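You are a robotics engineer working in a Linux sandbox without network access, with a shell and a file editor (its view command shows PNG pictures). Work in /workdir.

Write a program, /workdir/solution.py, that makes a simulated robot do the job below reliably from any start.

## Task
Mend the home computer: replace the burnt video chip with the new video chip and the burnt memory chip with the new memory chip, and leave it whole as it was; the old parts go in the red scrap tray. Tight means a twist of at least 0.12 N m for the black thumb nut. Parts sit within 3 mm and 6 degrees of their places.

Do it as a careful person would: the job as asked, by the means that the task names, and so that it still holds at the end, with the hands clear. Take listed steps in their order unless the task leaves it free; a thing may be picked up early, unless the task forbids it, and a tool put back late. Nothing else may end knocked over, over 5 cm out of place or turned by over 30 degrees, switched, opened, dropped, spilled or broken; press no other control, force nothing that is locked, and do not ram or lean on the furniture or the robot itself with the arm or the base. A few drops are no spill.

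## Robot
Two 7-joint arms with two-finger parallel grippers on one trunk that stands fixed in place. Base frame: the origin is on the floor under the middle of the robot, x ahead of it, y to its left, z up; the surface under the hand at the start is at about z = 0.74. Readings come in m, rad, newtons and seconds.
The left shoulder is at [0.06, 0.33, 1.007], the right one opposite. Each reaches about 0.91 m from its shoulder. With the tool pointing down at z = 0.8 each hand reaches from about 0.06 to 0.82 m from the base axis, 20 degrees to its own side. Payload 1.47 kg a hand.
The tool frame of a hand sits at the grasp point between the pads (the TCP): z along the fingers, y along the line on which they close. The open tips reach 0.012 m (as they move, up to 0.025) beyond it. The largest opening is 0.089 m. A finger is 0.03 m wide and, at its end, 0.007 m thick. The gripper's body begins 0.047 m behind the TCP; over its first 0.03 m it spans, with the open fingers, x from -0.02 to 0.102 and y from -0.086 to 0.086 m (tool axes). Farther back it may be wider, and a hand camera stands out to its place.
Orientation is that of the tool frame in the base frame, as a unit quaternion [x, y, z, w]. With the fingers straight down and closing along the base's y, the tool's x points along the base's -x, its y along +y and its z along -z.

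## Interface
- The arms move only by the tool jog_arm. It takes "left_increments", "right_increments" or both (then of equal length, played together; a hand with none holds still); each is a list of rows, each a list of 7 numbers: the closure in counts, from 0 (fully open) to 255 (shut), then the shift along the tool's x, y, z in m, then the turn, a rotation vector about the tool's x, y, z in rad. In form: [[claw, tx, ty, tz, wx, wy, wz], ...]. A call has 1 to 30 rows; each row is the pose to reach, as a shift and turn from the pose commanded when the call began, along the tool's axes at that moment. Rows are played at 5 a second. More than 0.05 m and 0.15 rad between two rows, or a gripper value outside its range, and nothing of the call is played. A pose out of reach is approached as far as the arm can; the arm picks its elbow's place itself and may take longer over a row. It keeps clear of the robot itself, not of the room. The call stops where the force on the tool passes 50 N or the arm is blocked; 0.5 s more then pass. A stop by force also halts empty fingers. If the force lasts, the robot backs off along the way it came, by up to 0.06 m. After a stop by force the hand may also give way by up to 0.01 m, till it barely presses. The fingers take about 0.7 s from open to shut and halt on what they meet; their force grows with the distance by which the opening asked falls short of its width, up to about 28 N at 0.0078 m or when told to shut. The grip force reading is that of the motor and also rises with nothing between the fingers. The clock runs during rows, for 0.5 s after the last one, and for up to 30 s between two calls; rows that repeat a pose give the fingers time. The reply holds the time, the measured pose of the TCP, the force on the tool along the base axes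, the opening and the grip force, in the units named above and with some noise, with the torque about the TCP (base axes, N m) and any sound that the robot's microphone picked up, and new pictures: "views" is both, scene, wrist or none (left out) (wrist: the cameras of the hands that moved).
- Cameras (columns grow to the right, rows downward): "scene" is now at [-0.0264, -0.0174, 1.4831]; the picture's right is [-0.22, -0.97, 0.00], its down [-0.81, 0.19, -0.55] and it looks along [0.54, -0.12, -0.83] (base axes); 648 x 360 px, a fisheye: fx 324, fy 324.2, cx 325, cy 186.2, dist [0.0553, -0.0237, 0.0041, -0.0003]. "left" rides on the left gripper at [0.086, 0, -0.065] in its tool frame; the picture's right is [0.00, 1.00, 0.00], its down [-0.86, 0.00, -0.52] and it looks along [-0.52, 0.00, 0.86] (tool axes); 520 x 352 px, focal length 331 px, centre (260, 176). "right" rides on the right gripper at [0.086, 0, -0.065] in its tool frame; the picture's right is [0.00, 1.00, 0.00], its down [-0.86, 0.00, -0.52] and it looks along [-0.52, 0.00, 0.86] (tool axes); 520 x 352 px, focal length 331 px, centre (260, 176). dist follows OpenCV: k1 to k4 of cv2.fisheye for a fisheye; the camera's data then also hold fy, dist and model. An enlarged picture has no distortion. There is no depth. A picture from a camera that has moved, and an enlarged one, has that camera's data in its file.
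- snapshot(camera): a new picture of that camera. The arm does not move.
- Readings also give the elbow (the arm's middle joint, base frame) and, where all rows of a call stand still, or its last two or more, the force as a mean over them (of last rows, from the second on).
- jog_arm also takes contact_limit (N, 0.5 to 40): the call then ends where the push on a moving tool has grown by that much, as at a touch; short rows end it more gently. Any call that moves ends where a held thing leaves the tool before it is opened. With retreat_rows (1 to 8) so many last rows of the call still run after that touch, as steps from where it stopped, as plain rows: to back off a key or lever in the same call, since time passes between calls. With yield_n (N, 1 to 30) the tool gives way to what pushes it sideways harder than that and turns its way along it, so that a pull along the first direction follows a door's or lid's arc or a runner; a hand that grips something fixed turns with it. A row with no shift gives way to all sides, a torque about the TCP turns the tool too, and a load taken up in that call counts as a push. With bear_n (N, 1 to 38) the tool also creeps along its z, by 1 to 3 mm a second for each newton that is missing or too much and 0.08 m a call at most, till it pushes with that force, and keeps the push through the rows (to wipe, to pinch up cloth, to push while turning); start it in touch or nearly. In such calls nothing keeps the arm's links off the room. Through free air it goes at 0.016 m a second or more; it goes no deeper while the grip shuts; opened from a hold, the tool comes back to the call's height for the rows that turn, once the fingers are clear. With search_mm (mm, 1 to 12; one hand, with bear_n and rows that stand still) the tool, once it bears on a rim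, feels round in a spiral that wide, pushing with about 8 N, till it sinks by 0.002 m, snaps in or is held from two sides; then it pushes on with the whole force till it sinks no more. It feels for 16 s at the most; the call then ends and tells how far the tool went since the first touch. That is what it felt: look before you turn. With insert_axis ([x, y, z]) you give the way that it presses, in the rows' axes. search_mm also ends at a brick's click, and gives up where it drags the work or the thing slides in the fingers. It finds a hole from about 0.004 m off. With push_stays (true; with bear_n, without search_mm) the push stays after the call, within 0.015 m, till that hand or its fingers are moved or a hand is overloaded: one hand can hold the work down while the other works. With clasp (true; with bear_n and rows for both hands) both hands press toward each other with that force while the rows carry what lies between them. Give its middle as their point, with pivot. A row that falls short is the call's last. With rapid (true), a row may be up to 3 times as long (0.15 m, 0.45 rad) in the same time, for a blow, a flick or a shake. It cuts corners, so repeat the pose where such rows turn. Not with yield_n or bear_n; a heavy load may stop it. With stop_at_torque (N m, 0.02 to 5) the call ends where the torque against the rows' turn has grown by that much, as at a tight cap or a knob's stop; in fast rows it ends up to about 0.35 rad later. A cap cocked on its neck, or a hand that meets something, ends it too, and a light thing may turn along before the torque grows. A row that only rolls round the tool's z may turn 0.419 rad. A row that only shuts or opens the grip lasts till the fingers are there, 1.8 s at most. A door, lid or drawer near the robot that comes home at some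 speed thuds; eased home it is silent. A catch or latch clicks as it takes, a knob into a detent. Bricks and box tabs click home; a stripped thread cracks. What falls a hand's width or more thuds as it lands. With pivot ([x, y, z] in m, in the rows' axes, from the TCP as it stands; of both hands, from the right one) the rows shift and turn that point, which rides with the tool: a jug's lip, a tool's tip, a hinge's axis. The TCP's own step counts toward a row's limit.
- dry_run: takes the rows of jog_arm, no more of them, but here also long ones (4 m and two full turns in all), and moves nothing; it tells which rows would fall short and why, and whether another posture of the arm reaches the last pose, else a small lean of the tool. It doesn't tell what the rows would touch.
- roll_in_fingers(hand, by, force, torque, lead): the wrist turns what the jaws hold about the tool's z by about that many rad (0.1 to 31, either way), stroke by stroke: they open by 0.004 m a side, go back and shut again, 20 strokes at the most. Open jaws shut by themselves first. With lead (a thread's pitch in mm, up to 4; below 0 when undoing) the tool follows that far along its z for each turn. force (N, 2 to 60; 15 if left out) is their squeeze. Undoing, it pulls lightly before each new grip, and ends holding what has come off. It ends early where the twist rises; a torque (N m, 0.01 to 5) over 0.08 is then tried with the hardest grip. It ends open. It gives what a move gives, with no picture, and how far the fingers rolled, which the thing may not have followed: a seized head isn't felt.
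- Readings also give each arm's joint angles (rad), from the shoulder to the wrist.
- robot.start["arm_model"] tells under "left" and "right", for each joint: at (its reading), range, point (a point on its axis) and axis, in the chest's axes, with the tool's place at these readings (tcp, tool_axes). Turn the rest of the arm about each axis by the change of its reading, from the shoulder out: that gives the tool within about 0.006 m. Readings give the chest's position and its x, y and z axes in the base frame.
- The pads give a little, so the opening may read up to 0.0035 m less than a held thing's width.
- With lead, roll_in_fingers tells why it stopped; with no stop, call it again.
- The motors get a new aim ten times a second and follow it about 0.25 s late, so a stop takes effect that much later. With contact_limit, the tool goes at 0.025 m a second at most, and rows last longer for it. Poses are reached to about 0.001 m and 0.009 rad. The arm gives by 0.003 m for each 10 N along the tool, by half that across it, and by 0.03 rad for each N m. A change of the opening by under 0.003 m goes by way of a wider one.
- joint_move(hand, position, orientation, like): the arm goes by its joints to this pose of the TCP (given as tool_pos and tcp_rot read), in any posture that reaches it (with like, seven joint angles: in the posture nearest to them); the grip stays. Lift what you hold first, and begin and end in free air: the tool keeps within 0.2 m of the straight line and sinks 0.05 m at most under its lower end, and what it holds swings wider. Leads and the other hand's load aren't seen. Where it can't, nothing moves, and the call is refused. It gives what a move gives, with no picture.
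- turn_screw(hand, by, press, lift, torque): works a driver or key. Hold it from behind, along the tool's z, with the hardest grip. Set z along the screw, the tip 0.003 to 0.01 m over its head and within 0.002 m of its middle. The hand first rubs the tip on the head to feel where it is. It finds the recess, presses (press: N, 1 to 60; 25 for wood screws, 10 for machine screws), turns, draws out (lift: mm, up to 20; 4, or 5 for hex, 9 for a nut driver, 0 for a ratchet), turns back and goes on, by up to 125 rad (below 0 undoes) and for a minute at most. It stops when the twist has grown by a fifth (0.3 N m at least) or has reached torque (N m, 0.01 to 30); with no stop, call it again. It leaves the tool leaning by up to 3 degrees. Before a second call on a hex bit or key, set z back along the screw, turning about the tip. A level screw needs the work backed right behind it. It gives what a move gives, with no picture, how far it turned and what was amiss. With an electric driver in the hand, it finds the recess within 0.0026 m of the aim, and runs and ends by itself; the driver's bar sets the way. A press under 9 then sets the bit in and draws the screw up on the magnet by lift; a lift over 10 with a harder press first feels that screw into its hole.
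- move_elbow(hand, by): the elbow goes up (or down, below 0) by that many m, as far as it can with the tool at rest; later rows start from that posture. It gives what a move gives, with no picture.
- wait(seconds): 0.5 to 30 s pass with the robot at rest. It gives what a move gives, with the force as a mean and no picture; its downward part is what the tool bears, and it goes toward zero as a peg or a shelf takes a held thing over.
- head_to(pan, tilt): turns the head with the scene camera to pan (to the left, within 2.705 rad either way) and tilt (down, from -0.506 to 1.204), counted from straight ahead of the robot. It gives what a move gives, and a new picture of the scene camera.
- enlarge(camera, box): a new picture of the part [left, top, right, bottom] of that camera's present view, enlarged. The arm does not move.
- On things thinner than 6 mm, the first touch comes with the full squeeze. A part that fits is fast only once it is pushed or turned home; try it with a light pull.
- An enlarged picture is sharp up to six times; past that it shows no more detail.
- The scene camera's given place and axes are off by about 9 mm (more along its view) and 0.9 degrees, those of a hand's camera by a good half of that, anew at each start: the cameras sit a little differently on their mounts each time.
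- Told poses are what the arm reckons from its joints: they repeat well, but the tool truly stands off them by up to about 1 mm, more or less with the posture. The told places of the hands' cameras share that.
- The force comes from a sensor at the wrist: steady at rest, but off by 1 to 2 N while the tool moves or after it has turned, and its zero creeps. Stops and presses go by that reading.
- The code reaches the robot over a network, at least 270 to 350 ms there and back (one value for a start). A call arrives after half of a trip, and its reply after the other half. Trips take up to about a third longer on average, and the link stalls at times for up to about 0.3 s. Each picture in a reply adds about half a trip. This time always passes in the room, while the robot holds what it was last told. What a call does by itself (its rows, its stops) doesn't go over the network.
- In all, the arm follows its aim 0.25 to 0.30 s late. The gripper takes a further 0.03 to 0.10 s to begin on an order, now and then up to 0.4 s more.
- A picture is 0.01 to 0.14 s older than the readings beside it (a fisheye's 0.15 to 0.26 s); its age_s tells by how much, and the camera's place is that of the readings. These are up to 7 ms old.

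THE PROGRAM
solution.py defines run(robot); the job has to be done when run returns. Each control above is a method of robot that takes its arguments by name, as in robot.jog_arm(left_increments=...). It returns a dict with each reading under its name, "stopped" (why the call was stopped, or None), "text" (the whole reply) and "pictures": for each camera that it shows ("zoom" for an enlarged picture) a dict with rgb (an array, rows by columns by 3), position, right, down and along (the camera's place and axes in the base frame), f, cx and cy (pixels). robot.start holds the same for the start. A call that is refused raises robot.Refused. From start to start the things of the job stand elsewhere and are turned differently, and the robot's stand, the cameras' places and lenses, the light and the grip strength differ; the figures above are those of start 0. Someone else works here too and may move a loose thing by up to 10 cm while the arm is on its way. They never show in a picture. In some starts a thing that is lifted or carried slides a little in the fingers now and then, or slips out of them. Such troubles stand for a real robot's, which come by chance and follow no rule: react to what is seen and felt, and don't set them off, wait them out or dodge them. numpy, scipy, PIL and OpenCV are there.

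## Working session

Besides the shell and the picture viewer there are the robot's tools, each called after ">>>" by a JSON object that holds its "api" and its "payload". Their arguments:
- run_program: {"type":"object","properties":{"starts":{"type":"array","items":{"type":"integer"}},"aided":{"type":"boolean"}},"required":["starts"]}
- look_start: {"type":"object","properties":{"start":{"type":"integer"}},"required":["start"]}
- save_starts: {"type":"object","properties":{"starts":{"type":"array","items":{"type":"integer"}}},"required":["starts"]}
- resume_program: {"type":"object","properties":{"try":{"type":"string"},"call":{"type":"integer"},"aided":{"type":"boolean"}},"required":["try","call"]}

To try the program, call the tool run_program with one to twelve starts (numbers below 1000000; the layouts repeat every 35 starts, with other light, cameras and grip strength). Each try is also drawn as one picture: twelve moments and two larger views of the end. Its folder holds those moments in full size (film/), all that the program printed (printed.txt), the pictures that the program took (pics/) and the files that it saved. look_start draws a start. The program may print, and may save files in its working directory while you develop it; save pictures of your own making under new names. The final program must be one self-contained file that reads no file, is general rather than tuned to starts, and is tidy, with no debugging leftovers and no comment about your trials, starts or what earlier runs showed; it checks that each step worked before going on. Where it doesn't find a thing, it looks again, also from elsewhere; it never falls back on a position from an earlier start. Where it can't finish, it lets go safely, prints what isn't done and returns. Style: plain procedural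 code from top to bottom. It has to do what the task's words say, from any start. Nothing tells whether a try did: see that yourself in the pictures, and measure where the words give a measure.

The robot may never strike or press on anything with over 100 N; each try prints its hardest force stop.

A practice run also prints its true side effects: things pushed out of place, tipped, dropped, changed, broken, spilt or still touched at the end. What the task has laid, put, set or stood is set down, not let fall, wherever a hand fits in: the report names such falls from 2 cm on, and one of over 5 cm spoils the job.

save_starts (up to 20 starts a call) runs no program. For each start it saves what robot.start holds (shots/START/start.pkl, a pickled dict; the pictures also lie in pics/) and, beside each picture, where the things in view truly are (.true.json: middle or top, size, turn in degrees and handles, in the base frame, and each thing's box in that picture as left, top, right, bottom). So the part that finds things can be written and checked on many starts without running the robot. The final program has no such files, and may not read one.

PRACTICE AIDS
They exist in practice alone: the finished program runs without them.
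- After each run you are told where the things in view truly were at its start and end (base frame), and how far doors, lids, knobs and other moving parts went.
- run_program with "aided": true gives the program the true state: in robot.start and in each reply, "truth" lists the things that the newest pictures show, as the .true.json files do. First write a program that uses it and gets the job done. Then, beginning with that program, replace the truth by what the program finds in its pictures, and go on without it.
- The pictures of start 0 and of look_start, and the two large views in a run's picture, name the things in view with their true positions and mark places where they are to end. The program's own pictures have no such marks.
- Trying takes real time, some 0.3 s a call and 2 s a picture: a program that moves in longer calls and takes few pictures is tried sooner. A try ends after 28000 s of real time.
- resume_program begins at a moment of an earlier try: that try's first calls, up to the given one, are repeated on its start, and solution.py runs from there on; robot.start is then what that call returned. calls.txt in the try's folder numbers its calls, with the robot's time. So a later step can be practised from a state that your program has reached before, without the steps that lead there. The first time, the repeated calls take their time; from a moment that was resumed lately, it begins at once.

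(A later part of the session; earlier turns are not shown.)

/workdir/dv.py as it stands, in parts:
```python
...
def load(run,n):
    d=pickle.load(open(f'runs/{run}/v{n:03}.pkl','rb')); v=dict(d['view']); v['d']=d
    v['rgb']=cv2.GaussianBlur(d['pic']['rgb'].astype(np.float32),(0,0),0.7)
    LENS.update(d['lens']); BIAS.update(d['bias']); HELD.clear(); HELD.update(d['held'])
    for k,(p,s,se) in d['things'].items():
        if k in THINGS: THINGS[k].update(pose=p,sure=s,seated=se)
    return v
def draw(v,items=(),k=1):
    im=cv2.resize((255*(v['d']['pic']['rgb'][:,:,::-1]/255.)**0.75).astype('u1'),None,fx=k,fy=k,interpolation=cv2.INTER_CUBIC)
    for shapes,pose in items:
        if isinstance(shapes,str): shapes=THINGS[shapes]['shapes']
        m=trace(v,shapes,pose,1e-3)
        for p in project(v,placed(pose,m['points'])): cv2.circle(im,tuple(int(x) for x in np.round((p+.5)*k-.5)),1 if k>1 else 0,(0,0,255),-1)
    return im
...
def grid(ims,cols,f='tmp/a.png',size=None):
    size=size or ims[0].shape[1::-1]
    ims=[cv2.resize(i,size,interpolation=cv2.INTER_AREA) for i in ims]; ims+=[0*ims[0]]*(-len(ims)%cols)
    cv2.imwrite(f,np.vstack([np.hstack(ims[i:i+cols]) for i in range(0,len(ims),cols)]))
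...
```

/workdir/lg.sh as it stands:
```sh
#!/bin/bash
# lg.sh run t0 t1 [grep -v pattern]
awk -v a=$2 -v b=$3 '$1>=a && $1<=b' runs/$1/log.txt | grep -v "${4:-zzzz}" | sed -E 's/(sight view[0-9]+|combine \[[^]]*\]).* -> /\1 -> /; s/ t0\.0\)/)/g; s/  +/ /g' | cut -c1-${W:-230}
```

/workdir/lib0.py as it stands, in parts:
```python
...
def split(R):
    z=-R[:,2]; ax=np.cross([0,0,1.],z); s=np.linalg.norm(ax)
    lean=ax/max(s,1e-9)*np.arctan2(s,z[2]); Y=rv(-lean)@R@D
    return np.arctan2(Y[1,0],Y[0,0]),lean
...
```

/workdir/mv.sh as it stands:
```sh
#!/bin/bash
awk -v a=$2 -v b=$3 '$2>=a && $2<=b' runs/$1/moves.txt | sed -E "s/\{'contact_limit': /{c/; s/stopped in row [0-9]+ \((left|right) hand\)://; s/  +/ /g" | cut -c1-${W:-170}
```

>>> {"api": "run_program", "payload": {"starts": [0,2,3,5,9,10,11,14,19,20,23,33], "aided": true}}

```text
start 0: the program ran to its end; ended at 1552 s after 757 calls; force stops 0; side effects: none; picture: runs/016_start0/film.png
truly, at the start (base frame, m): tin shield middle [0.665, 0.018, 0.777], turned -90.0 degrees; new video chip middle [0.53, -0.008, 0.745], turned -166.0 degrees; new memory chip middle [0.854, 0.099, 0.75], turned -134.0 degrees; sound chip middle [0.627, -0.096, 0.758], turned -90.0 degrees; system chip middle [0.663, -0.096, 0.758], turned -90.0 degrees; black thumb nut middle [0.713, 0.08, 0.791], turned -90.0 degrees; black thumb nut middle [0.713, -0.044, 0.791], turned -90.0 degrees; black thumb nut middle [0.617, -0.044, 0.791], turned -90.0 degrees; scrap top [0.814, -0.099, 0.744], turned -6.0 degrees; control panel middle [0.69, -0.285, 0.753], turned 0.0 degrees; panel rest middle [0.69, -0.285, 0.746], turned 0.0 degrees
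truly, at the end (base frame, m): tin shield middle [0.666, 0.017, 0.777], turned -90.0 degrees; new video chip middle [0.701, 0.022, 0.758], turned -90.0 degrees; sound chip middle [0.627, -0.096, 0.758], turned -90.0 degrees; system chip middle [0.663, -0.096, 0.758], turned -90.0 degrees; black thumb nut middle [0.713, -0.044, 0.791], turned -161.0 degrees; black thumb nut middle [0.617, -0.044, 0.791], turned 125.0 degrees; burnt video chip middle [0.795, -0.107, 0.749], turned -45.0 degrees; burnt memory chip middle [0.465, -0.065, 0.745], turned -90.0 degrees; scrap top [0.814, -0.099, 0.744], turned -6.0 degrees; yellow cloth middle [0.663, 0.555, 0.76], its own corners [[0.559, 0.598, 0.75], [0.601, 0.516, 0.741], [0.716, 0.466, 0.741], [0.685, 0.623, 0.742]], 23% lying open; arcade stick case middle [0.665, -0.53, 0.771], turned -90.0 degrees; stall tray middle [0.555, 0.845, 0.754], turned -90.0 degrees; encoder board middle [0.825, -0.505, 0.745], turned -90.0 degrees; sticker box middle [0.815, 0.76, 0.755], turned -95.0 degrees; lever unit middle [0.825, -0.405, 0.781], turned -90.0 degrees; control panel middle [0.69, -0.285, 0.753], turned 0.0 degrees
683 Setback: there is no place within reach in the scrap tray
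1011 Setback: no grip reaches the new memory chip
1552 Not done: scrap the burnt memory chip

start 2: the program ran to its end; ended at 1276 s after 632 calls; force stops 0; side effects: none; picture: runs/016_start2/film.png
truly, at the start (base frame, m): tin shield middle [0.615, 0.018, 0.777], turned -90.0 degrees; new video chip middle [0.834, 0.099, 0.748], turned -119.0 degrees; new memory chip middle [0.753, 0.054, 0.745], turned -127.0 degrees; sound chip middle [0.577, -0.096, 0.758], turned -90.0 degrees; system chip middle [0.613, -0.096, 0.758], turned -90.0 degrees; black thumb nut middle [0.663, 0.08, 0.791], turned -90.0 degrees; black thumb nut middle [0.663, -0.044, 0.791], turned -90.0 degrees; black thumb nut middle [0.567, -0.044, 0.791], turned -90.0 degrees; scrap top [0.79, -0.085, 0.744], turned -90.0 degrees; control panel middle [0.64, -0.285, 0.753], turned 0.0 degrees; panel rest middle [0.64, -0.285, 0.746], turned 0.0 degrees
truly, at the end (base frame, m): tin shield middle [0.615, 0.019, 0.777], turned -90.0 degrees; sound chip middle [0.577, -0.096, 0.758], turned -90.0 degrees; system chip middle [0.613, -0.096, 0.758], turned -90.0 degrees; black thumb nut middle [0.663, -0.044, 0.791], turned -76.0 degrees; black thumb nut middle [0.567, -0.044, 0.791], turned -166.0 degrees; burnt video chip middle [0.784, -0.106, 0.749], turned -119.0 degrees; scrap top [0.79, -0.085, 0.744], turned -90.0 degrees; yellow cloth middle [0.613, 0.555, 0.76], its own corners [[0.509, 0.598, 0.75], [0.551, 0.516, 0.741], [0.666, 0.466, 0.741], [0.635, 0.623, 0.742]], 23% lying open; arcade stick case middle [0.615, -0.53, 0.771], turned -90.0 degrees; thumb nut middle [0.775, -0.585, 0.748], turned 90.0 degrees; thumb nut middle [0.775, -0.64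, 0.748], turned 90.0 degrees; encoder board middle [0.775, -0.505, 0.745], turned -90.0 degrees; folded black t-shirt middle [0.442, 0.84, 0.775], turned -89.0 degrees; lever unit middle [0.775, -0.405, 0.781], turned -90.0 degrees; sticker box middle [0.765, 0.76, 0.755], turned -95.0 degrees; ball top middle [0.835, -0.63, 0.756], turned 90.0 degrees
548 Setback: the fingers missed the new video chip
1276 Both chips are replaced and the computer is shut again.

start 3: the program ran to its end; ended at 1197 s after 591 calls; force stops 0; side effects: none; picture: runs/016_start3/film.png
truly, at the start (base frame, m): tin shield middle [0.565, 0.018, 0.777], turned -90.0 degrees; new video chip middle [0.696, 0.074, 0.748], turned 123.0 degrees; new memory chip middle [0.385, -0.014, 0.745], turned 155.0 degrees; sound chip middle [0.527, -0.096, 0.758], turned -90.0 degrees; system chip middle [0.563, -0.096, 0.758], turned -90.0 degrees; black thumb nut middle [0.613, 0.08, 0.791], turned -90.0 degrees; black thumb nut middle [0.613, -0.044, 0.791], turned -90.0 degrees; black thumb nut middle [0.517, -0.044, 0.791], turned -90.0 degrees; scrap top [0.74, -0.085, 0.744], turned -90.0 degrees; control panel middle [0.59, -0.285, 0.753], turned 0.0 degrees; panel rest middle [0.59, -0.285, 0.746], turned 0.0 degrees; arcade stick case middle [0.565, -0.53, 0.771], turned -90.0 degrees; lever unit middle [0.725, -0.405, 0.781], turned -90.0 degrees; chip pad middle [0.75, 0.069, 0.744], turned -81.0 degrees; dust washer middle [0.76, -0.325, 0.751], turned 90.0 degrees
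truly, at the end (base frame, m): tin shield middle [0.566, 0.018, 0.777], turned -90.0 degrees; new memory chip middle [0.53, 0.024, 0.758], turned -90.0 degrees; sound chip middle [0.527, -0.096, 0.758], turned -90.0 degrees; system chip middle [0.563, -0.096, 0.758], turned -90.0 degrees; black thumb nut middle [0.613, 0.08, 0.791], turned -113.0 degrees; black thumb nut middle [0.613, -0.044, 0.791], turned -85.0 degrees; black thumb nut middle [0.517, -0.044, 0.791], turned -134.0 degrees; burnt video chip middle [0.734, -0.11, 0.749], turned -120.0 degrees; scrap top [0.74, -0.085, 0.744], turned -90.0 degrees; yellow cloth middle [0.563, 0.555, 0.76], its own corners [[0.459, 0.598, 0.75], [0.501, 0.516, 0.741], [0.616, 0.466, 0.741], [0.585, 0.623, 0.742]], 23% lying open; arcade stick case middle [0.565, -0.53, 0.771], turned -90.0 degrees; thumb nut middle [0.725, -0.585, 0.748], turned 90.0 degrees; thumb nut middle [0.725, -0.64, 0.748], turned 90.0 degrees; encoder board middle [0.725, -0.505, 0.745], turned -90.0 degrees; shaft sleeve middle [0.78, -0.56, 0.759], turned 90.0 degrees; ball top middle [0.785, -0.63, 0.756], turned 90.0 degrees
1197 Both chips are replaced and the computer is shut again.

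start 5: the program ran to its end; ended at 1159 s after 544 calls; force stops 0; side effects: none; picture: runs/016_start5/film.png
truly, at the start (base frame, m): tin shield middle [0.565, -0.032, 0.777], turned -90.0 degrees; new video chip middle [0.679, 0.104, 0.745], turned 103.0 degrees; new memory chip middle [0.643, -0.226, 0.745], turned 152.0 degrees; sound chip middle [0.527, -0.146, 0.758], turned -90.0 degrees; system chip middle [0.563, -0.146, 0.758], turned -90.0 degrees; black thumb nut middle [0.613, 0.03, 0.791], turned -90.0 degrees; black thumb nut middle [0.613, -0.094, 0.791], turned -90.0 degrees; black thumb nut middle [0.517, -0.094, 0.791], turned -90.0 degrees; scrap top [0.74, -0.135, 0.744], turned -90.0 degrees; control panel middle [0.59, -0.335, 0.753], turned 0.0 degrees; panel rest middle [0.59, -0.335, 0.746], turned 0.0 degrees; red scrap tray middle [0.74, -0.135, 0.751], turned -90.0 degrees
truly, at the end (base frame, m): tin shield middle [0.565, -0.032, 0.777], turned -90.0 degrees; new memory chip middle [0.53, -0.026, 0.758], turned -90.0 degrees; sound chip middle [0.527, -0.146, 0.758], turned -90.0 degrees; system chip middle [0.563, -0.146, 0.758], turned -90.0 degrees; black thumb nut middle [0.613, -0.094, 0.791], turned 39.0 degrees; black thumb nut middle [0.517, -0.094, 0.791], turned 120.0 degrees; burnt video chip middle [0.734, -0.112, 0.749], turned -120.0 degrees; scrap top [0.74, -0.135, 0.744], turned -90.0 degrees; arcade stick case middle [0.565, -0.58, 0.771], turned -90.0 degrees; yellow cloth middle [0.563, 0.505, 0.76], its own corners [[0.459, 0.548, 0.75], [0.501, 0.466, 0.741], [0.616, 0.416, 0.741], [0.585, 0.573, 0.742]], 23% lying open; encoder board middle [0.725, -0.555, 0.745], turned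 -90.0 degrees; thumb nut middle [0.725, -0.635, 0.748], turned 90.0 degrees; thumb nut middle [0.725, -0.69, 0.748], turned 90.0 degrees; lever unit middle [0.725, -0.455, 0.781], turned -90.0 degrees; sticker box middle [0.715, 0.71, 0.755], turned -95.0 degrees; shaft sleeve middle [0.78, -0.61, 0.759], turned 90.0 degrees
1158 Both chips are replaced and the computer is shut again.

start 9: the program ran to its end; ended at 1529 s after 713 calls; force stops 0; side effects: none; picture: runs/016_start9/film.png
truly, at the start (base frame, m): tin shield middle [0.615, -0.032, 0.777], turned -90.0 degrees; new video chip middle [0.82, -0.016, 0.748], turned -89.0 degrees; new memory chip middle [0.719, 0.172, 0.745], turned -60.0 degrees; sound chip middle [0.577, -0.146, 0.758], turned -90.0 degrees; system chip middle [0.613, -0.146, 0.758], turned -90.0 degrees; black thumb nut middle [0.663, 0.03, 0.791], turned -90.0 degrees; black thumb nut middle [0.663, -0.094, 0.791], turned -90.0 degrees; black thumb nut middle [0.567, -0.094, 0.791], turned -90.0 degrees; scrap top [0.79, -0.135, 0.744], turned -90.0 degrees; control panel middle [0.64, -0.335, 0.753], turned 0.0 degrees; panel rest middle [0.64, -0.335, 0.746], turned 0.0 degrees
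truly, at the end (base frame, m): tin shield middle [0.615, -0.032, 0.777], turned -90.0 degrees; new video chip middle [0.651, -0.028, 0.758], turned -89.0 degrees; sound chip middle [0.577, -0.146, 0.758], turned -90.0 degrees; system chip middle [0.613, -0.146, 0.758], turned -90.0 degrees; black thumb nut middle [0.567, -0.094, 0.791], turned 24.0 degrees; burnt video chip middle [0.784, -0.159, 0.749], turned -135.0 degrees; scrap top [0.79, -0.135, 0.744], turned -90.0 degrees; arcade stick case middle [0.615, -0.58, 0.771], turned -90.0 degrees; yellow cloth middle [0.613, 0.505, 0.76], its own corners [[0.509, 0.548, 0.75], [0.551, 0.466, 0.741], [0.666, 0.416, 0.741], [0.635, 0.573, 0.742]], 23% lying open; folded black t-shirt middle [0.442, 0.79, 0.775], turned -89.0 degrees; encoder board middle [0.775, -0.555, 0.745], turned -90.0 degrees; thumb nut middle [0.775, -0.635, 0.748], turned 90.0 degrees; stall tray middle [0.505, 0.795, 0.754], turned -90.0 degrees; sticker box middle [0.765, 0.71, 0.755], turned -95.0 degrees; folded black t-shirt middle [0.452, 0.795, 0.754], turned -91.0 degrees; thumb nut middle [0.775, -0.69, 0.748], turned 90.0 degrees
523 Setback: the right arm did not get to its goal
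1528 Both chips are replaced and the computer is shut again.

start 10: the program ran to its end; ended at 1531 s after 683 calls; force stops 0; side effects: none; picture: runs/016_start10/film.png
truly, at the start (base frame, m): tin shield middle [0.615, 0.018, 0.777], turned -90.0 degrees; new video chip middle [0.817, 0.023, 0.749], turned -177.0 degrees; new memory chip middle [0.771, 0.138, 0.745], turned -14.0 degrees; sound chip middle [0.577, -0.096, 0.758], turned -90.0 degrees; system chip middle [0.613, -0.096, 0.758], turned -90.0 degrees; black thumb nut middle [0.663, 0.08, 0.791], turned -90.0 degrees; black thumb nut middle [0.663, -0.044, 0.791], turned -90.0 degrees; black thumb nut middle [0.567, -0.044, 0.791], turned -90.0 degrees; scrap top [0.815, -0.053, 0.744], turned -179.0 degrees; yellow cloth middle [0.613, 0.555, 0.76], its own corners [[0.509, 0.598, 0.75], [0.551, 0.516, 0.741], [0.666, 0.466, 0.741], [0.635, 0.623, 0.742]], 23% lying open
truly, at the end (base frame, m): tin shield middle [0.405, -0.144, 0.764], turned -90.0 degrees; processor chip middle [0.616, 0.022, 0.758], turned -90.0 degrees; new memory chip middle [0.78, 0.165, 0.745], turned 3.0 degrees; heat sink middle [0.651, 0.022, 0.767], turned -90.0 degrees; clock board middle [0.415, 0.069, 0.747], turned -90.0 degrees; burnt video chip middle [0.793, -0.058, 0.749], turned -151.0 degrees; burnt memory chip middle [0.79, -0.047, 0.756], turned -70.0 degrees; scrap top [0.815, -0.053, 0.744], turned -179.0 degrees; yellow cloth middle [0.613, 0.555, 0.76], its own corners [[0.509, 0.598, 0.75], [0.551, 0.516, 0.741], [0.666, 0.466, 0.741], [0.635, 0.623, 0.742]], 23% lying open; arcade stick case middle [0.615, -0.53, 0.771], turned -90.0 degrees; thumb nut middle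 [0.775, -0.585, 0.748], turned 90.0 degrees; thumb nut middle [0.775, -0.64, 0.748], turned 90.0 degrees; encoder board middle [0.775, -0.505, 0.745], turned -90.0 degrees; sticker box middle [0.765, 0.76, 0.755], turned -95.0 degrees; lever unit middle [0.775, -0.405, 0.781], turned -90.0 degrees; ball top middle [0.835, -0.63, 0.756], turned 90.0 degrees
783 Setback: the new memory chip slipped out of the fingers
1131 Setback: the fingers missed the new memory chip
1475 Setback: the fingers met something on their way to the new memory chip
1487 Setback: the right arm did not get to its goal
1530 Not done: fit the new memory chip

start 11: the program ran to its end; ended at 1148 s after 592 calls; force stops 0; side effects: none; picture: runs/016_start11/film.png
truly, at the start (base frame, m): tin shield middle [0.665, 0.118, 0.777], turned -90.0 degrees; new video chip middle [0.808, 0.184, 0.752], turned 56.0 degrees; new memory chip middle [0.788, 0.312, 0.745], turned 3.0 degrees; sound chip middle [0.627, 0.004, 0.758], turned -90.0 degrees; system chip middle [0.663, 0.004, 0.758], turned -90.0 degrees; black thumb nut middle [0.713, 0.18, 0.791], turned -90.0 degrees; black thumb nut middle [0.713, 0.056, 0.791], turned -90.0 degrees; black thumb nut middle [0.617, 0.056, 0.791], turned -90.0 degrees; scrap top [0.84, 0.015, 0.744], turned -90.0 degrees; control panel middle [0.69, -0.185, 0.753], turned 0.0 degrees; panel rest middle [0.69, -0.185, 0.746], turned 0.0 degrees
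truly, at the end (base frame, m): tin shield middle [0.666, 0.118, 0.777], turned -90.0 degrees; sound chip middle [0.627, 0.004, 0.758], turned -90.0 degrees; system chip middle [0.663, 0.004, 0.758], turned -90.0 degrees; black thumb nut middle [0.713, 0.18, 0.791], turned -173.0 degrees; black thumb nut middle [0.713, 0.056, 0.791], turned -74.0 degrees; black thumb nut middle [0.617, 0.056, 0.791], turned 172.0 degrees; burnt video chip middle [0.837, 0.034, 0.749], turned -45.0 degrees; scrap top [0.84, 0.015, 0.744], turned -90.0 degrees; yellow cloth middle [0.663, 0.655, 0.76], its own corners [[0.559, 0.698, 0.75], [0.601, 0.616, 0.741], [0.716, 0.566, 0.741], [0.685, 0.723, 0.742]], 23% lying open; arcade stick case middle [0.665, -0.43, 0.771], turned -90.0 degrees; encoder board middle [0.825, -0.405, 0.745], turned -90.0 degrees; ball top middle [0.885, -0.53, 0.756], turned 90.0 degrees; folded black t-shirt middle [0.492, 0.941, 0.775], turned -89.0 degrees; stall tray middle [0.555, 0.945, 0.754], turned -90.0 degrees; folded black t-shirt middle [0.502, 0.945, 0.754], turned -91.0 degrees; sticker box middle [0.815, 0.86, 0.755], turned -95.0 degrees
1148 Both chips are replaced and the computer is shut again.

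start 14: the program ran to its end; ended at 1137 s after 549 calls; force stops 0; side effects: none; picture: runs/016_start14/film.png
truly, at the start (base frame, m): tin shield middle [0.615, 0.018, 0.777], turned -90.0 degrees; new video chip middle [0.694, 0.201, 0.745], turned -136.0 degrees; new memory chip middle [0.699, -0.185, 0.745], turned -175.0 degrees; sound chip middle [0.577, -0.096, 0.758], turned -90.0 degrees; system chip middle [0.613, -0.096, 0.758], turned -90.0 degrees; black thumb nut middle [0.663, 0.08, 0.791], turned -90.0 degrees; black thumb nut middle [0.663, -0.044, 0.791], turned -90.0 degrees; black thumb nut middle [0.567, -0.044, 0.791], turned -90.0 degrees; scrap top [0.79, -0.085, 0.744], turned -90.0 degrees; control panel middle [0.64, -0.285, 0.753], turned 0.0 degrees; panel rest middle [0.64, -0.285, 0.746], turned 0.0 degrees
truly, at the end (base frame, m): tin shield middle [0.615, 0.018, 0.777], turned -90.0 degrees; new memory chip middle [0.58, 0.024, 0.758], turned -90.0 degrees; sound chip middle [0.577, -0.096, 0.758], turned -90.0 degrees; system chip middle [0.613, -0.096, 0.758], turned -90.0 degrees; black thumb nut middle [0.663, 0.08, 0.791], turned -129.0 degrees; black thumb nut middle [0.663, -0.044, 0.791], turned -64.0 degrees; black thumb nut middle [0.567, -0.044, 0.791], turned -157.0 degrees; burnt video chip middle [0.785, -0.107, 0.749], turned -120.0 degrees; scrap top [0.79, -0.085, 0.744], turned -90.0 degrees; yellow cloth middle [0.613, 0.555, 0.76], its own corners [[0.509, 0.598, 0.75], [0.551, 0.516, 0.741], [0.666, 0.466, 0.741], [0.635, 0.623, 0.742]], 23% lying open; arcade stick case middle [0.615, -0.53, 0.771], turned -90.0 degrees; thumb nut middle [0.775, -0.585, 0.748], turned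 90.0 degrees; thumb nut middle [0.775, -0.64, 0.748], turned 90.0 degrees; encoder board middle [0.775, -0.505, 0.745], turned -90.0 degrees; folded black t-shirt middle [0.442, 0.84, 0.775], turned -89.0 degrees; sticker box middle [0.765, 0.76, 0.755], turned -95.0 degrees
1137 Both chips are replaced and the computer is shut again.

start 19: the program ran to its end; ended at 1479 s after 778 calls; force stops 0; side effects: none; picture: runs/016_start19/film.png
truly, at the start (base frame, m): tin shield middle [0.615, -0.082, 0.777], turned -90.0 degrees; new video chip middle [0.859, -0.006, 0.745], turned 95.0 degrees; new memory chip middle [0.69, 0.045, 0.745], turned 1.0 degrees; sound chip middle [0.577, -0.196, 0.758], turned -90.0 degrees; system chip middle [0.613, -0.196, 0.758], turned -90.0 degrees; black thumb nut middle [0.663, -0.02, 0.791], turned -90.0 degrees; black thumb nut middle [0.663, -0.144, 0.791], turned -90.0 degrees; black thumb nut middle [0.567, -0.144, 0.791], turned -90.0 degrees; scrap top [0.79, -0.185, 0.744], turned -90.0 degrees; control panel middle [0.64, -0.385, 0.753], turned 0.0 degrees; panel rest middle [0.64, -0.385, 0.746], turned 0.0 degrees; yellow cloth middle [0.613, 0.455, 0.76], its own corners [[0.509, 0.498, 0.75], [0.551, 0.416, 0.741], [0.666, 0.366, 0.741], [0.635, 0.523, 0.742]], 23% lying open
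truly, at the end (base frame, m): tin shield middle [0.616, -0.082, 0.777], turned -90.0 degrees; sound chip middle [0.577, -0.196, 0.758], turned -90.0 degrees; system chip middle [0.613, -0.196, 0.758], turned -90.0 degrees; black thumb nut middle [0.663, -0.144, 0.791], turned 161.0 degrees; black thumb nut middle [0.567, -0.144, 0.791], turned -21.0 degrees; burnt video chip middle [0.783, -0.16, 0.749], turned -135.0 degrees; burnt memory chip middle [0.414, -0.165, 0.745], turned -90.0 degrees; scrap top [0.79, -0.185, 0.744], turned -90.0 degrees; arcade stick case middle [0.615, -0.63, 0.771], turned -90.0 degrees; yellow cloth middle [0.613, 0.455, 0.76], its own corners [[0.509, 0.498, 0.75], [0.551, 0.416, 0.741], [0.666, 0.366, 0.741], [0.635, 0.523, 0.742]], 23% lying open; folded black t-shirt middle [0.442, 0.74, 0.775], turned -89.0 degrees; stall tray middle [0.505, 0.745, 0.754], turned -90.0 degrees; folded black t-shirt middle [0.452, 0.745, 0.754], turned -91.0 degrees; control panel middle [0.64, -0.385, 0.753], turned 0.0 degrees; encoder board middle [0.775, -0.605, 0.745], turned -90.0 degrees; panel rest middle [0.64, -0.385, 0.746], turned 0.0 degrees
696 Setback: there is no place within reach in the scrap tray
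1479 Not done: scrap the burnt memory chip

start 20: the program ran to its end; ended at 1260 s after 607 calls; force stops 0; side effects: none; picture: runs/016_start20/film.png
truly, at the start (base frame, m): tin shield middle [0.615, 0.118, 0.777], turned -90.0 degrees; new video chip middle [0.85, 0.154, 0.745], turned -53.0 degrees; new memory chip middle [0.719, 0.242, 0.745], turned 107.0 degrees; sound chip middle [0.577, 0.004, 0.758], turned -90.0 degrees; system chip middle [0.613, 0.004, 0.758], turned -90.0 degrees; black thumb nut middle [0.663, 0.18, 0.791], turned -90.0 degrees; black thumb nut middle [0.663, 0.056, 0.791], turned -90.0 degrees; black thumb nut middle [0.567, 0.056, 0.791], turned -90.0 degrees; scrap top [0.774, 0.011, 0.744], turned 29.0 degrees; control panel middle [0.64, -0.185, 0.753], turned 0.0 degrees; panel rest middle [0.64, -0.185, 0.746], turned 0.0 degrees
truly, at the end (base frame, m): tin shield middle [0.615, 0.119, 0.777], turned -90.0 degrees; sound chip middle [0.577, 0.004, 0.758], turned -90.0 degrees; system chip middle [0.613, 0.004, 0.758], turned -90.0 degrees; black thumb nut middle [0.663, 0.18, 0.791], turned -142.0 degrees; black thumb nut middle [0.663, 0.056, 0.791], turned -62.0 degrees; black thumb nut middle [0.567, 0.056, 0.791], turned -84.0 degrees; burnt video chip middle [0.756, -0.007, 0.749], turned -61.0 degrees; scrap top [0.774, 0.011, 0.744], turned 29.0 degrees; yellow cloth middle [0.613, 0.655, 0.76], its own corners [[0.509, 0.698, 0.75], [0.551, 0.616, 0.741], [0.666, 0.566, 0.741], [0.635, 0.723, 0.742]], 23% lying open; arcade stick case middle [0.615, -0.43, 0.771], turned -90.0 degrees; thumb nut middle [0.775, -0.54, 0.748], turned 90.0 degrees; ball top middle [0.835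, -0.53, 0.756], turned 90.0 degrees; encoder board middle [0.775, -0.405, 0.745], turned -90.0 degrees; lever unit middle [0.775, -0.305, 0.781], turned -90.0 degrees; sticker box middle [0.765, 0.86, 0.755], turned -95.0 degrees; folded black t-shirt middle [0.442, 0.94, 0.775], turned -89.0 degrees
1260 Both chips are replaced and the computer is shut again.

start 23: the program ran to its end; ended at 1243 s after 627 calls; force stops 0; side effects: none; picture: runs/016_start23/film.png
truly, at the start (base frame, m): tin shield middle [0.615, 0.068, 0.777], turned -90.0 degrees; new video chip middle [0.786, 0.175, 0.745], turned 164.0 degrees; new memory chip middle [0.596, 0.178, 0.745], turned -107.0 degrees; sound chip middle [0.577, -0.046, 0.758], turned -90.0 degrees; system chip middle [0.613, -0.046, 0.758], turned -90.0 degrees; black thumb nut middle [0.663, 0.13, 0.791], turned -90.0 degrees; black thumb nut middle [0.663, 0.006, 0.791], turned -90.0 degrees; black thumb nut middle [0.567, 0.006, 0.791], turned -90.0 degrees; scrap top [0.79, -0.035, 0.744], turned -90.0 degrees; control panel middle [0.64, -0.235, 0.753], turned 0.0 degrees; panel rest middle [0.64, -0.235, 0.746], turned 0.0 degrees; chip pad middle [0.79, 0.105, 0.744], turned -90.0 degrees
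truly, at the end (base frame, m): tin shield middle [0.615, 0.068, 0.777], turned -90.0 degrees; sound chip middle [0.577, -0.046, 0.758], turned -90.0 degrees; system chip middle [0.613, -0.046, 0.758], turned -90.0 degrees; black thumb nut middle [0.663, 0.006, 0.791], turned -108.0 degrees; black thumb nut middle [0.567, 0.006, 0.791], turned -168.0 degrees; burnt video chip middle [0.788, -0.012, 0.749], turned -30.0 degrees; scrap top [0.791, -0.035, 0.744], turned -90.0 degrees; yellow cloth middle [0.613, 0.605, 0.76], its own corners [[0.509, 0.648, 0.75], [0.551, 0.566, 0.741], [0.666, 0.516, 0.741], [0.635, 0.673, 0.742]], 23% lying open; arcade stick case middle [0.615, -0.48, 0.771], turned -90.0 degrees; thumb nut middle [0.775, -0.59, 0.748], turned 90.0 degrees; thumb nut middle [0.775, -0.535, 0.748], turned 90.0 degrees; encoder board middle [0.775, -0.455, 0.745], turned -90.0 degrees; ball top middle [0.835, -0.58, 0.756], turned 90.0 degrees; lever unit middle [0.775, -0.355, 0.781], turned -90.0 degrees; sticker box middle [0.765, 0.81, 0.755], turned -95.0 degrees; folded black t-shirt middle [0.442, 0.89, 0.775], turned -89.0 degrees
749 Setback: the fingers met something on their way to the new memory chip
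1243 Both chips are replaced and the computer is shut again.

start 33: the program ran to its end; ended at 2494 s after 1096 calls; force stops 1, the hardest at 50 N; side effects: none; picture: runs/016_start33/film.png
truly, at the start (base frame, m): tin shield middle [0.665, 0.118, 0.777], turned -90.0 degrees; new video chip middle [0.779, 0.22, 0.745], turned 79.0 degrees; new memory chip middle [0.903, 0.222, 0.745], turned -144.0 degrees; sound chip middle [0.627, 0.004, 0.758], turned -90.0 degrees; system chip middle [0.663, 0.004, 0.758], turned -90.0 degrees; black thumb nut middle [0.713, 0.18, 0.791], turned -90.0 degrees; black thumb nut middle [0.713, 0.056, 0.791], turned -90.0 degrees; black thumb nut middle [0.617, 0.056, 0.791], turned -90.0 degrees; scrap top [0.84, 0.015, 0.744], turned -90.0 degrees; control panel middle [0.69, -0.185, 0.753], turned 0.0 degrees
truly, at the end (base frame, m): tin shield middle [0.666, 0.118, 0.777], turned -90.0 degrees; new memory chip middle [0.63, 0.124, 0.758], turned -90.0 degrees; sound chip middle [0.627, 0.004, 0.758], turned -90.0 degrees; system chip middle [0.663, 0.004, 0.758], turned -90.0 degrees; black thumb nut middle [0.617, 0.056, 0.791], turned 170.0 degrees; burnt video chip middle [0.837, 0.036, 0.749], turned -45.0 degrees; burnt memory chip middle [0.787, 0.057, 0.748], turned -90.0 degrees; scrap top [0.84, 0.015, 0.744], turned -90.0 degrees; yellow cloth middle [0.663, 0.655, 0.76], its own corners [[0.559, 0.698, 0.75], [0.601, 0.616, 0.741], [0.716, 0.566, 0.741], [0.685, 0.723, 0.742]], 23% lying open; arcade stick case middle [0.665, -0.43, 0.771], turned -90.0 degrees; encoder board middle [0.825, -0.405, 0.745], turned -90.0 degrees; ball top middle [0.885, -0.53, 0.756],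 turned 90.0 degrees; lever unit middle [0.79, -0.336, 0.781], turned -86.0 degrees; folded black t-shirt middle [0.492, 0.941, 0.775], turned -89.0 degrees; stall tray middle [0.555, 0.945, 0.754], turned -90.0 degrees; sticker box middle [0.815, 0.86, 0.755], turned -95.0 degrees
398 Setback: the shield slipped out of the fingers
669 Setback: the burnt memory chip slipped out of the fingers
938 Setback: the fingers missed the burnt memory chip
1046 Setback: no grip reaches the burnt memory chip
1326 Setback: the right arm was stopped: stopped in row 1 (right hand): the force on the tool passed its limit at 50 N (the readings are from after the stop); the commanded pose is now the measured one
1937 Setback: the right arm did not get to its goal
2494 Not done: scrap the burnt memory chip
```

```bash
cd /workdir && W=190 ./lg.sh 016_start33 380 440 'sight\|combine\|>>>\|set_down' | head -8; echo; W=200 ./lg.sh 016_start33 655 1330 'sight\|combine\|>>>\|set_down\|plan_proper' | sed -E 's/burnt memory chip/bmc/; s/examine bmc \(([^ ]*) ([^ ]*) [^)]*\)/ex \1 \2/' | awk '!/-> None/ || n++<6' | head -50
```

```text
 383.6 plan_proper_grip shield -> [left (665.3 118.5 811.1 y-89.7 t-0.0) 0.0040] 
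 395.8 take shield [..] -> None (-0.1 0.6 59.0 y0.3 t-0.3) op 0.0041 
 395.8 plan_free_place -> (605.9 355.8 799.0 y-90.0 t-0.3) 
 398.5 PRINT Setback: the shield slipped out of the fingers
 406.0 examine shield (664.9 119.4 762.0 y-89.7) False -> (664.0 117.5 758.3 y-90.9) T[[664 119 784] y-91.0 t6 z[0.752, 0.815]] 
 406.0 plan_proper_grip shield -> [left (664.0 117.5 817.4 y-90.9) 0.0040] 
 417.8 take shield [..] -> None (0.1 0.2 58.7 y-0.1 t-0.3) op 0.0041 
 417.8 plan_free_place -> (455.9 -103.6 798.7 y-90.0 t-0.3) 

 662.8 take bmc [..] -> None (-0.4 0.5 30.5 y-0.2 t-0.2) op 0.0139 
 664.0 !! 325 stopped in row 8 (left hand): the held thing left the tool; the commanded pose is now the measured one
 669.4 PRINT Setback: the bmc slipped out of the fingers
 680.3 examine scrap tray (839.6 15.4 740.0 y90.3) False -> (840.1 15.3 740.0 y90.4) T[[840 15 751] y-90.0 t0 z[0.74, 0.762]] 
 694.2 ex 701.6 86.8 False -> None cpu5.6
 702.1 candidates [view36] bmc True -> [(663.5 101.1 747.1 y-75.0 t24.0) (712.6 198.2 743.9 y-5.0 t29.0) (602.2 188.5 747.1 y80.0 t24.0) (584.5 54.5 748.0 y-97.5 t90.0)] cpu8.6
 721.5 ex 663.5 101.1 -> None T[[787 57 748] y-90.0 t130 z[0.739, 0.757]] cpu5.8
 738.6 ex 712.6 198.2 -> None T[[787 57 748] y-90.0 t130 z[0.739, 0.757]] cpu6.2
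 749.6 candidates [view42 view43] bmc True -> [(699.5 -52.3 748.0 y-177.5 t90.0) (613.7 -53.2 748.0 y-177.5 t90.0) (750.2 32.0 743.9 y-87.5 t29.0) (797.8 59.9 749.0 y-90.0)] cpu33.0
 792.7 ex 699.5 -52.3 -> None T[[787 57 748] y-90.0 t130 z[0.739, 0.757]] cpu5.7
 805.4 ex 613.7 -53.2 -> None T[[787 57 748] y-90.0 t130 z[0.739, 0.757]] cpu5.2
 818.1 candidates [view48] bmc True -> [..] cpu8.7
 830.6 candidates [view49] bmc True -> [..] cpu8.6
 843.0 candidates [view50] bmc True -> [(583.4 90.7 748.0 y-90.0 t90.0) (583.4 124.4 748.0 y90.0 t90.0) (583.4 149.6 748.0 y-90.0 t90.0) (669.9 98.5 743.9 y-107.5 t29.0)] cpu8.7
 886.0 candidates [view55] bmc True -> [(756.2 64.6 748.0 y92.5 t90.0) (744.6 166.9 748.0 y92.5 t90.0) (901.7 215.7 748.0 y45.0 t90.0)] cpu8.8
 920.2 ex 744.6 166.9 -> (755.0 176.3 748.2 y91.1 t97.3) T[[787 57 748] y-90.0 t130 z[0.739, 0.757]] cpu5.4
 920.2 plan_any_grip bmc [..] -> [left (760.6 176.8 772.1 y1.4 t-18.0) 0.0360] cpu2.1
 938.0 PRINT Setback: the fingers missed the bmc
 959.6 candidates [view62] bmc True -> [(743.3 163.2 748.0 y-90.0 t90.0) (744.2 116.9 748.0 y-90.0 t90.0) (679.9 191.7 747.1 y-82.5 t24.0) (734.4 190.9 747.1 y90.0 t24.0)] cpu8.8
1001.3 candidates [view68 view69] bmc True -> [(716.1 -39.2 748.0 y0.0 t90.0) (613.7 -53.2 748.0 y-177.5 t90.0) (750.2 32.0 743.9 y-87.5 t29.0) (797.8 59.9 749.0 y-90.0)] cpu32.8
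1045.7 ex 716.1 -39.2 -> (751.1 -29.3 737.9 y-90.1 t101.0) cpu5.9
1045.7 PRINT Setback: no grip reaches the bmc
1081.7 candidates [view74] bmc True -> [(818.9 -287.8 749.0 y-180.0) (864.4 -236.9 743.9 y-157.5 t29.0) (811.3 -207.0 749.0 y-92.5) (740.6 -99.8 748.0 y0.0 t90.0)] cpu8.6
1126.1 candidates [view80 view81] bmc True -> [(699.5 -52.3 748.0 y-177.5 t90.0) (623.8 -53.2 748.0 y-177.5 t90.0) (797.8 59.9 749.0 y-90.0) (750.2 32.0 743.9 y-87.5 t29.0)] cpu32.9
1189.7 candidates [view86] bmc True -> [..] cpu8.8
1203.1 candidates [view87] bmc True -> [..] cpu8.8
1216.3 candidates [view88] bmc True -> [(583.1 176.6 748.0 y-92.5 t90.0) (583.9 87.2 748.0 y-90.0 t90.0) (670.5 98.4 743.9 y-105.0 t29.0) (583.9 125.9 748.0 y90.0 t90.0)] cpu8.7
1257.2 candidates [view93] bmc True -> [(745.7 74.2 748.0 y-92.5 t90.0) (744.8 163.4 748.0 y-92.5 t90.0) (930.0 45.4 748.0 y90.0 t90.0) (901.0 215.3 748.0 y45.0 t90.0)] cpu8.6
1305.6 candidates [view98] bmc True -> [(809.3 -245.0 749.0 y-90.0) (927.7 28.6 748.0 y90.0 t90.0) (865.7 -236.2 743.9 y-157.5 t29.0) (927.7 -21.1 748.0 y90.0 t90.0)] cpu8.7
1324.2 !! 569 stops so far: 1, the hardest at 50 N | stopped in row 1 (right hand): the force on the tool passed its limit at 50 N (the readings are from after the stop); the commanded pose is now the
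1325.6 PRINT Setback: the right arm was stopped: stopped in row 1 (right hand): the force on the tool passed its limit at 50 N (the readings are from after the stop); the commanded pose is now the mea
```

```bash
cd /workdir && W=200 ./lg.sh 016_start10 720 1135 'sight\|combine\|>>>\|set_down\|plan_proper' | sed -E 's/new memory chip/nmc/; s/examine nmc \(([^ ]*) ([^ ]*) [^)]*\)/ex \1 \2/' | awk '!/-> None/ || n++<5' | grep -v '\[\.\.\] cpu' | head -20; W=140 ./mv.sh 016_start10 772 784 | sed -E 's/ j [-0-9. ]+ / /'; cat > tmp/q2.py <<'E'
exec(open('dv.py').read())
ims=[]
for a in sys.argv[1:]:
    run,ns=a.split(':')
    for n in ns.split(','):
        v=load(run,int(n)); ims.append(draw(v,[]))
grid(ims,min(3,len(ims)),size=(520,352))
E
grep "sight" runs/016_start10/log.txt | awk '$1>740 && $1<830' | sed -E 's/(sight view[0-9]+).* -> /\1 /'
```

```text
 744.8 examine burnt memory chip (790.3 -50.8 744.0 y-75.0) False -> (790.5 -48.8 751.9 y-69.9 t28.5) T[[790 -47 756] y-70.0 t27 z[0.744, 0.769]] cpu4.4
 766.2 ex 778.0 145.4 False -> (770.3 137.2 740.0 y-14.0) T[[771 138 745] y-14.0 t0 z[0.74, 0.749]] 
 778.5 take nmc [..] -> None (0.1 -0.0 29.5 y0.5 t-3.2) op 0.0104 
 778.5 !! 378 stopped in row 1 (left hand): the held thing left the tool; the commanded pose is now the measured one
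 782.7 PRINT Setback: the nmc slipped out of the fingers
 796.8 ex 770.3 137.0 False -> None T[[780 165 745] y3.0 t180 z[0.74, 0.749]] cpu5.4
 804.9 candidates [view41] nmc True -> [(669.5 102.2 748.0 y-180.0 t90.0) (695.3 70.7 748.0 y-90.0 t90.0) (777.7 156.9 748.0 y5.0 t90.0) (793.3 184.4 740.0 y-102.5)] cpu8.7
 823.5 ex 669.5 102.2 -> None T[[780 165 745] y3.0 t180 z[0.74, 0.749]] cpu5.9
 837.4 ex 695.3 70.7 -> None T[[780 165 745] y3.0 t180 z[0.74, 0.749]] cpu5.7
 850.2 candidates [view47 view48] nmc True -> [(554.5 -147.6 748.0 y177.5 t90.0) (796.4 173.7 747.1 y-170.0 t24.0) (680.3 213.2 747.1 y-165.0 t24.0) (401.1 48.0 743.9 y90.0 t29.0)] cpu32.6
 892.3 ex 554.5 -147.6 -> None T[[780 165 745] y3.0 t180 z[0.74, 0.749]] cpu5.4
 920.8 candidates [view53] nmc True -> [(778.2 169.4 743.9 y-180.0 t29.0) (810.8 168.7 743.9 y-175.0 t29.0) (745.1 161.1 743.9 y7.5 t29.0) (583.4 132.5 743.9 y-172.5 t29.0)] cpu8.6
 970.1 candidates [view58] nmc True -> [(686.4 213.4 743.9 y-152.5 t29.0) (663.9 226.6 740.0 y-82.5) (668.9 178.0 747.1 y90.0 t24.0) (660.7 149.3 747.1 y82.5 t24.0)] cpu8.7
 998.7 candidates [view61] nmc True -> [(533.2 -43.6 748.0 y-90.0 t90.0) (644.6 102.3 748.0 y0.0 t90.0) (616.0 102.3 748.0 y-180.0 t90.0) (427.4 38.9 740.0 y95.0)] cpu8.6
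1046.7 candidates [view66] nmc True -> [(695.6 -33.4 748.0 y90.0 t90.0) (696.5 -61.2 748.0 y-90.0 t90.0) (779.1 151.3 748.0 y2.5 t90.0) (755.0 22.5 748.0 y-2.5 t90.0)] cpu8.8
1093.4 candidates [view71] nmc True -> [(759.9 -252.0 748.0 y-90.0 t90.0) (759.9 -294.1 748.0 y-90.0 t90.0) (759.9 -329.5 748.0 y-90.0 t90.0) (695.4 -87.0 748.0 y-90.0 t90.0)] cpu8.6
1110.8 ex 759.9 -252.0 -> (758.7 -239.8 747.1 y-89.2 t87.6) T[[780 165 745] y3.0 t180 z[0.74, 0.749]] cpu3.6
1110.8 plan_any_grip nmc [..] -> [right (744.4 -239.6 766.6 y2.9 t-60.0) 0.0360] 
1131.2 PRINT Setback: the fingers missed the nmc
372 772.5 l 1 180 {c5} (768.7 137.4 770.8 y-14.1 t-3.6) F [0.2, 0.1, 0.3] Mz -0.01 op 0.0256 0.0 
373 773.6 l 1 180 (768.4 137.5 769.6 y-14.1 t-3.6) F [0.0, 0.5, 0.4] Mz -0.01 op 0.0256 0.1 
374 774.7 l 1 180 (769.7 137.5 770.0 y-14.1 t-3.6) F [0.1, 0.1, -0.6] Mz 0.0 op 0.0256 0.1 
375 775.7 l 1 180 (768.7 137.7 769.4 y-13.5 t-3.2) F [-0.1, 0.2, 0.1] Mz 0.0 op 0.0256 0.0 
376 777.0 l 1 255 (768.9 137.3 771.7 y-13.7 t-3.2) F [0.3, -0.1, 2.7] Mz -0.01 op 0.014 27.6 
377 778.5 l 1 255 {c20} (768.7 137.5 786.4 y-13.7 t-3.2) F [0.0, -0.2, -0.3] Mz 0.0 op 0.0104 11.3 
378 779.6 l 3 255 (768.5 138.2 785.2 y-13.5 t-3.1) F [-0.3, 0.0, -0.7] Mz 0.01 op 0.0 22.9 the held thing le
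380 782.7 l 1 241 (768.6 137.5 786.6 y-13.5 t-3.2) F [-0.2, 0.1, -0.2] Mz 0.0 op 0.004 0.1 
381 783.9 l 1 241 (768.4 138.0 822.4 y-13.5 t-4.3) F [0.0, 0.2, 0.6] Mz -0.02 op 0.004 0.0 
 744.8  sight view36 (789.9 -49.0 750.4 y-70.0 t27.7) sup 0.91 like 0.72 
 758.4  sight view37 (770.3 138.7 737.8 y-14.2 t0.9) sup 1.00 like 0.92 
 766.2  sight view38 (769.7 138.1 738.2 y-14.2 t0.9) sup 1.00 like 0.93 
 789.4  sight view39 (781.3 160.9 748.8 y-167.2 t-23.1) sup 0.84 like 0.23 cpu1.9
 796.8  sight view40 (777.6 167.9 740.7 y-175.0 t-6.9) sup 0.70 like 0.12 
 817.2  sight view42 (641.7 80.1 769.2 y3.1 t41.9) sup 0.77 like 0.67 cpu2.0
 823.5  sight view43 (639.4 86.1 765.6 y2.6 t49.5) sup 0.66 like 0.68 
```

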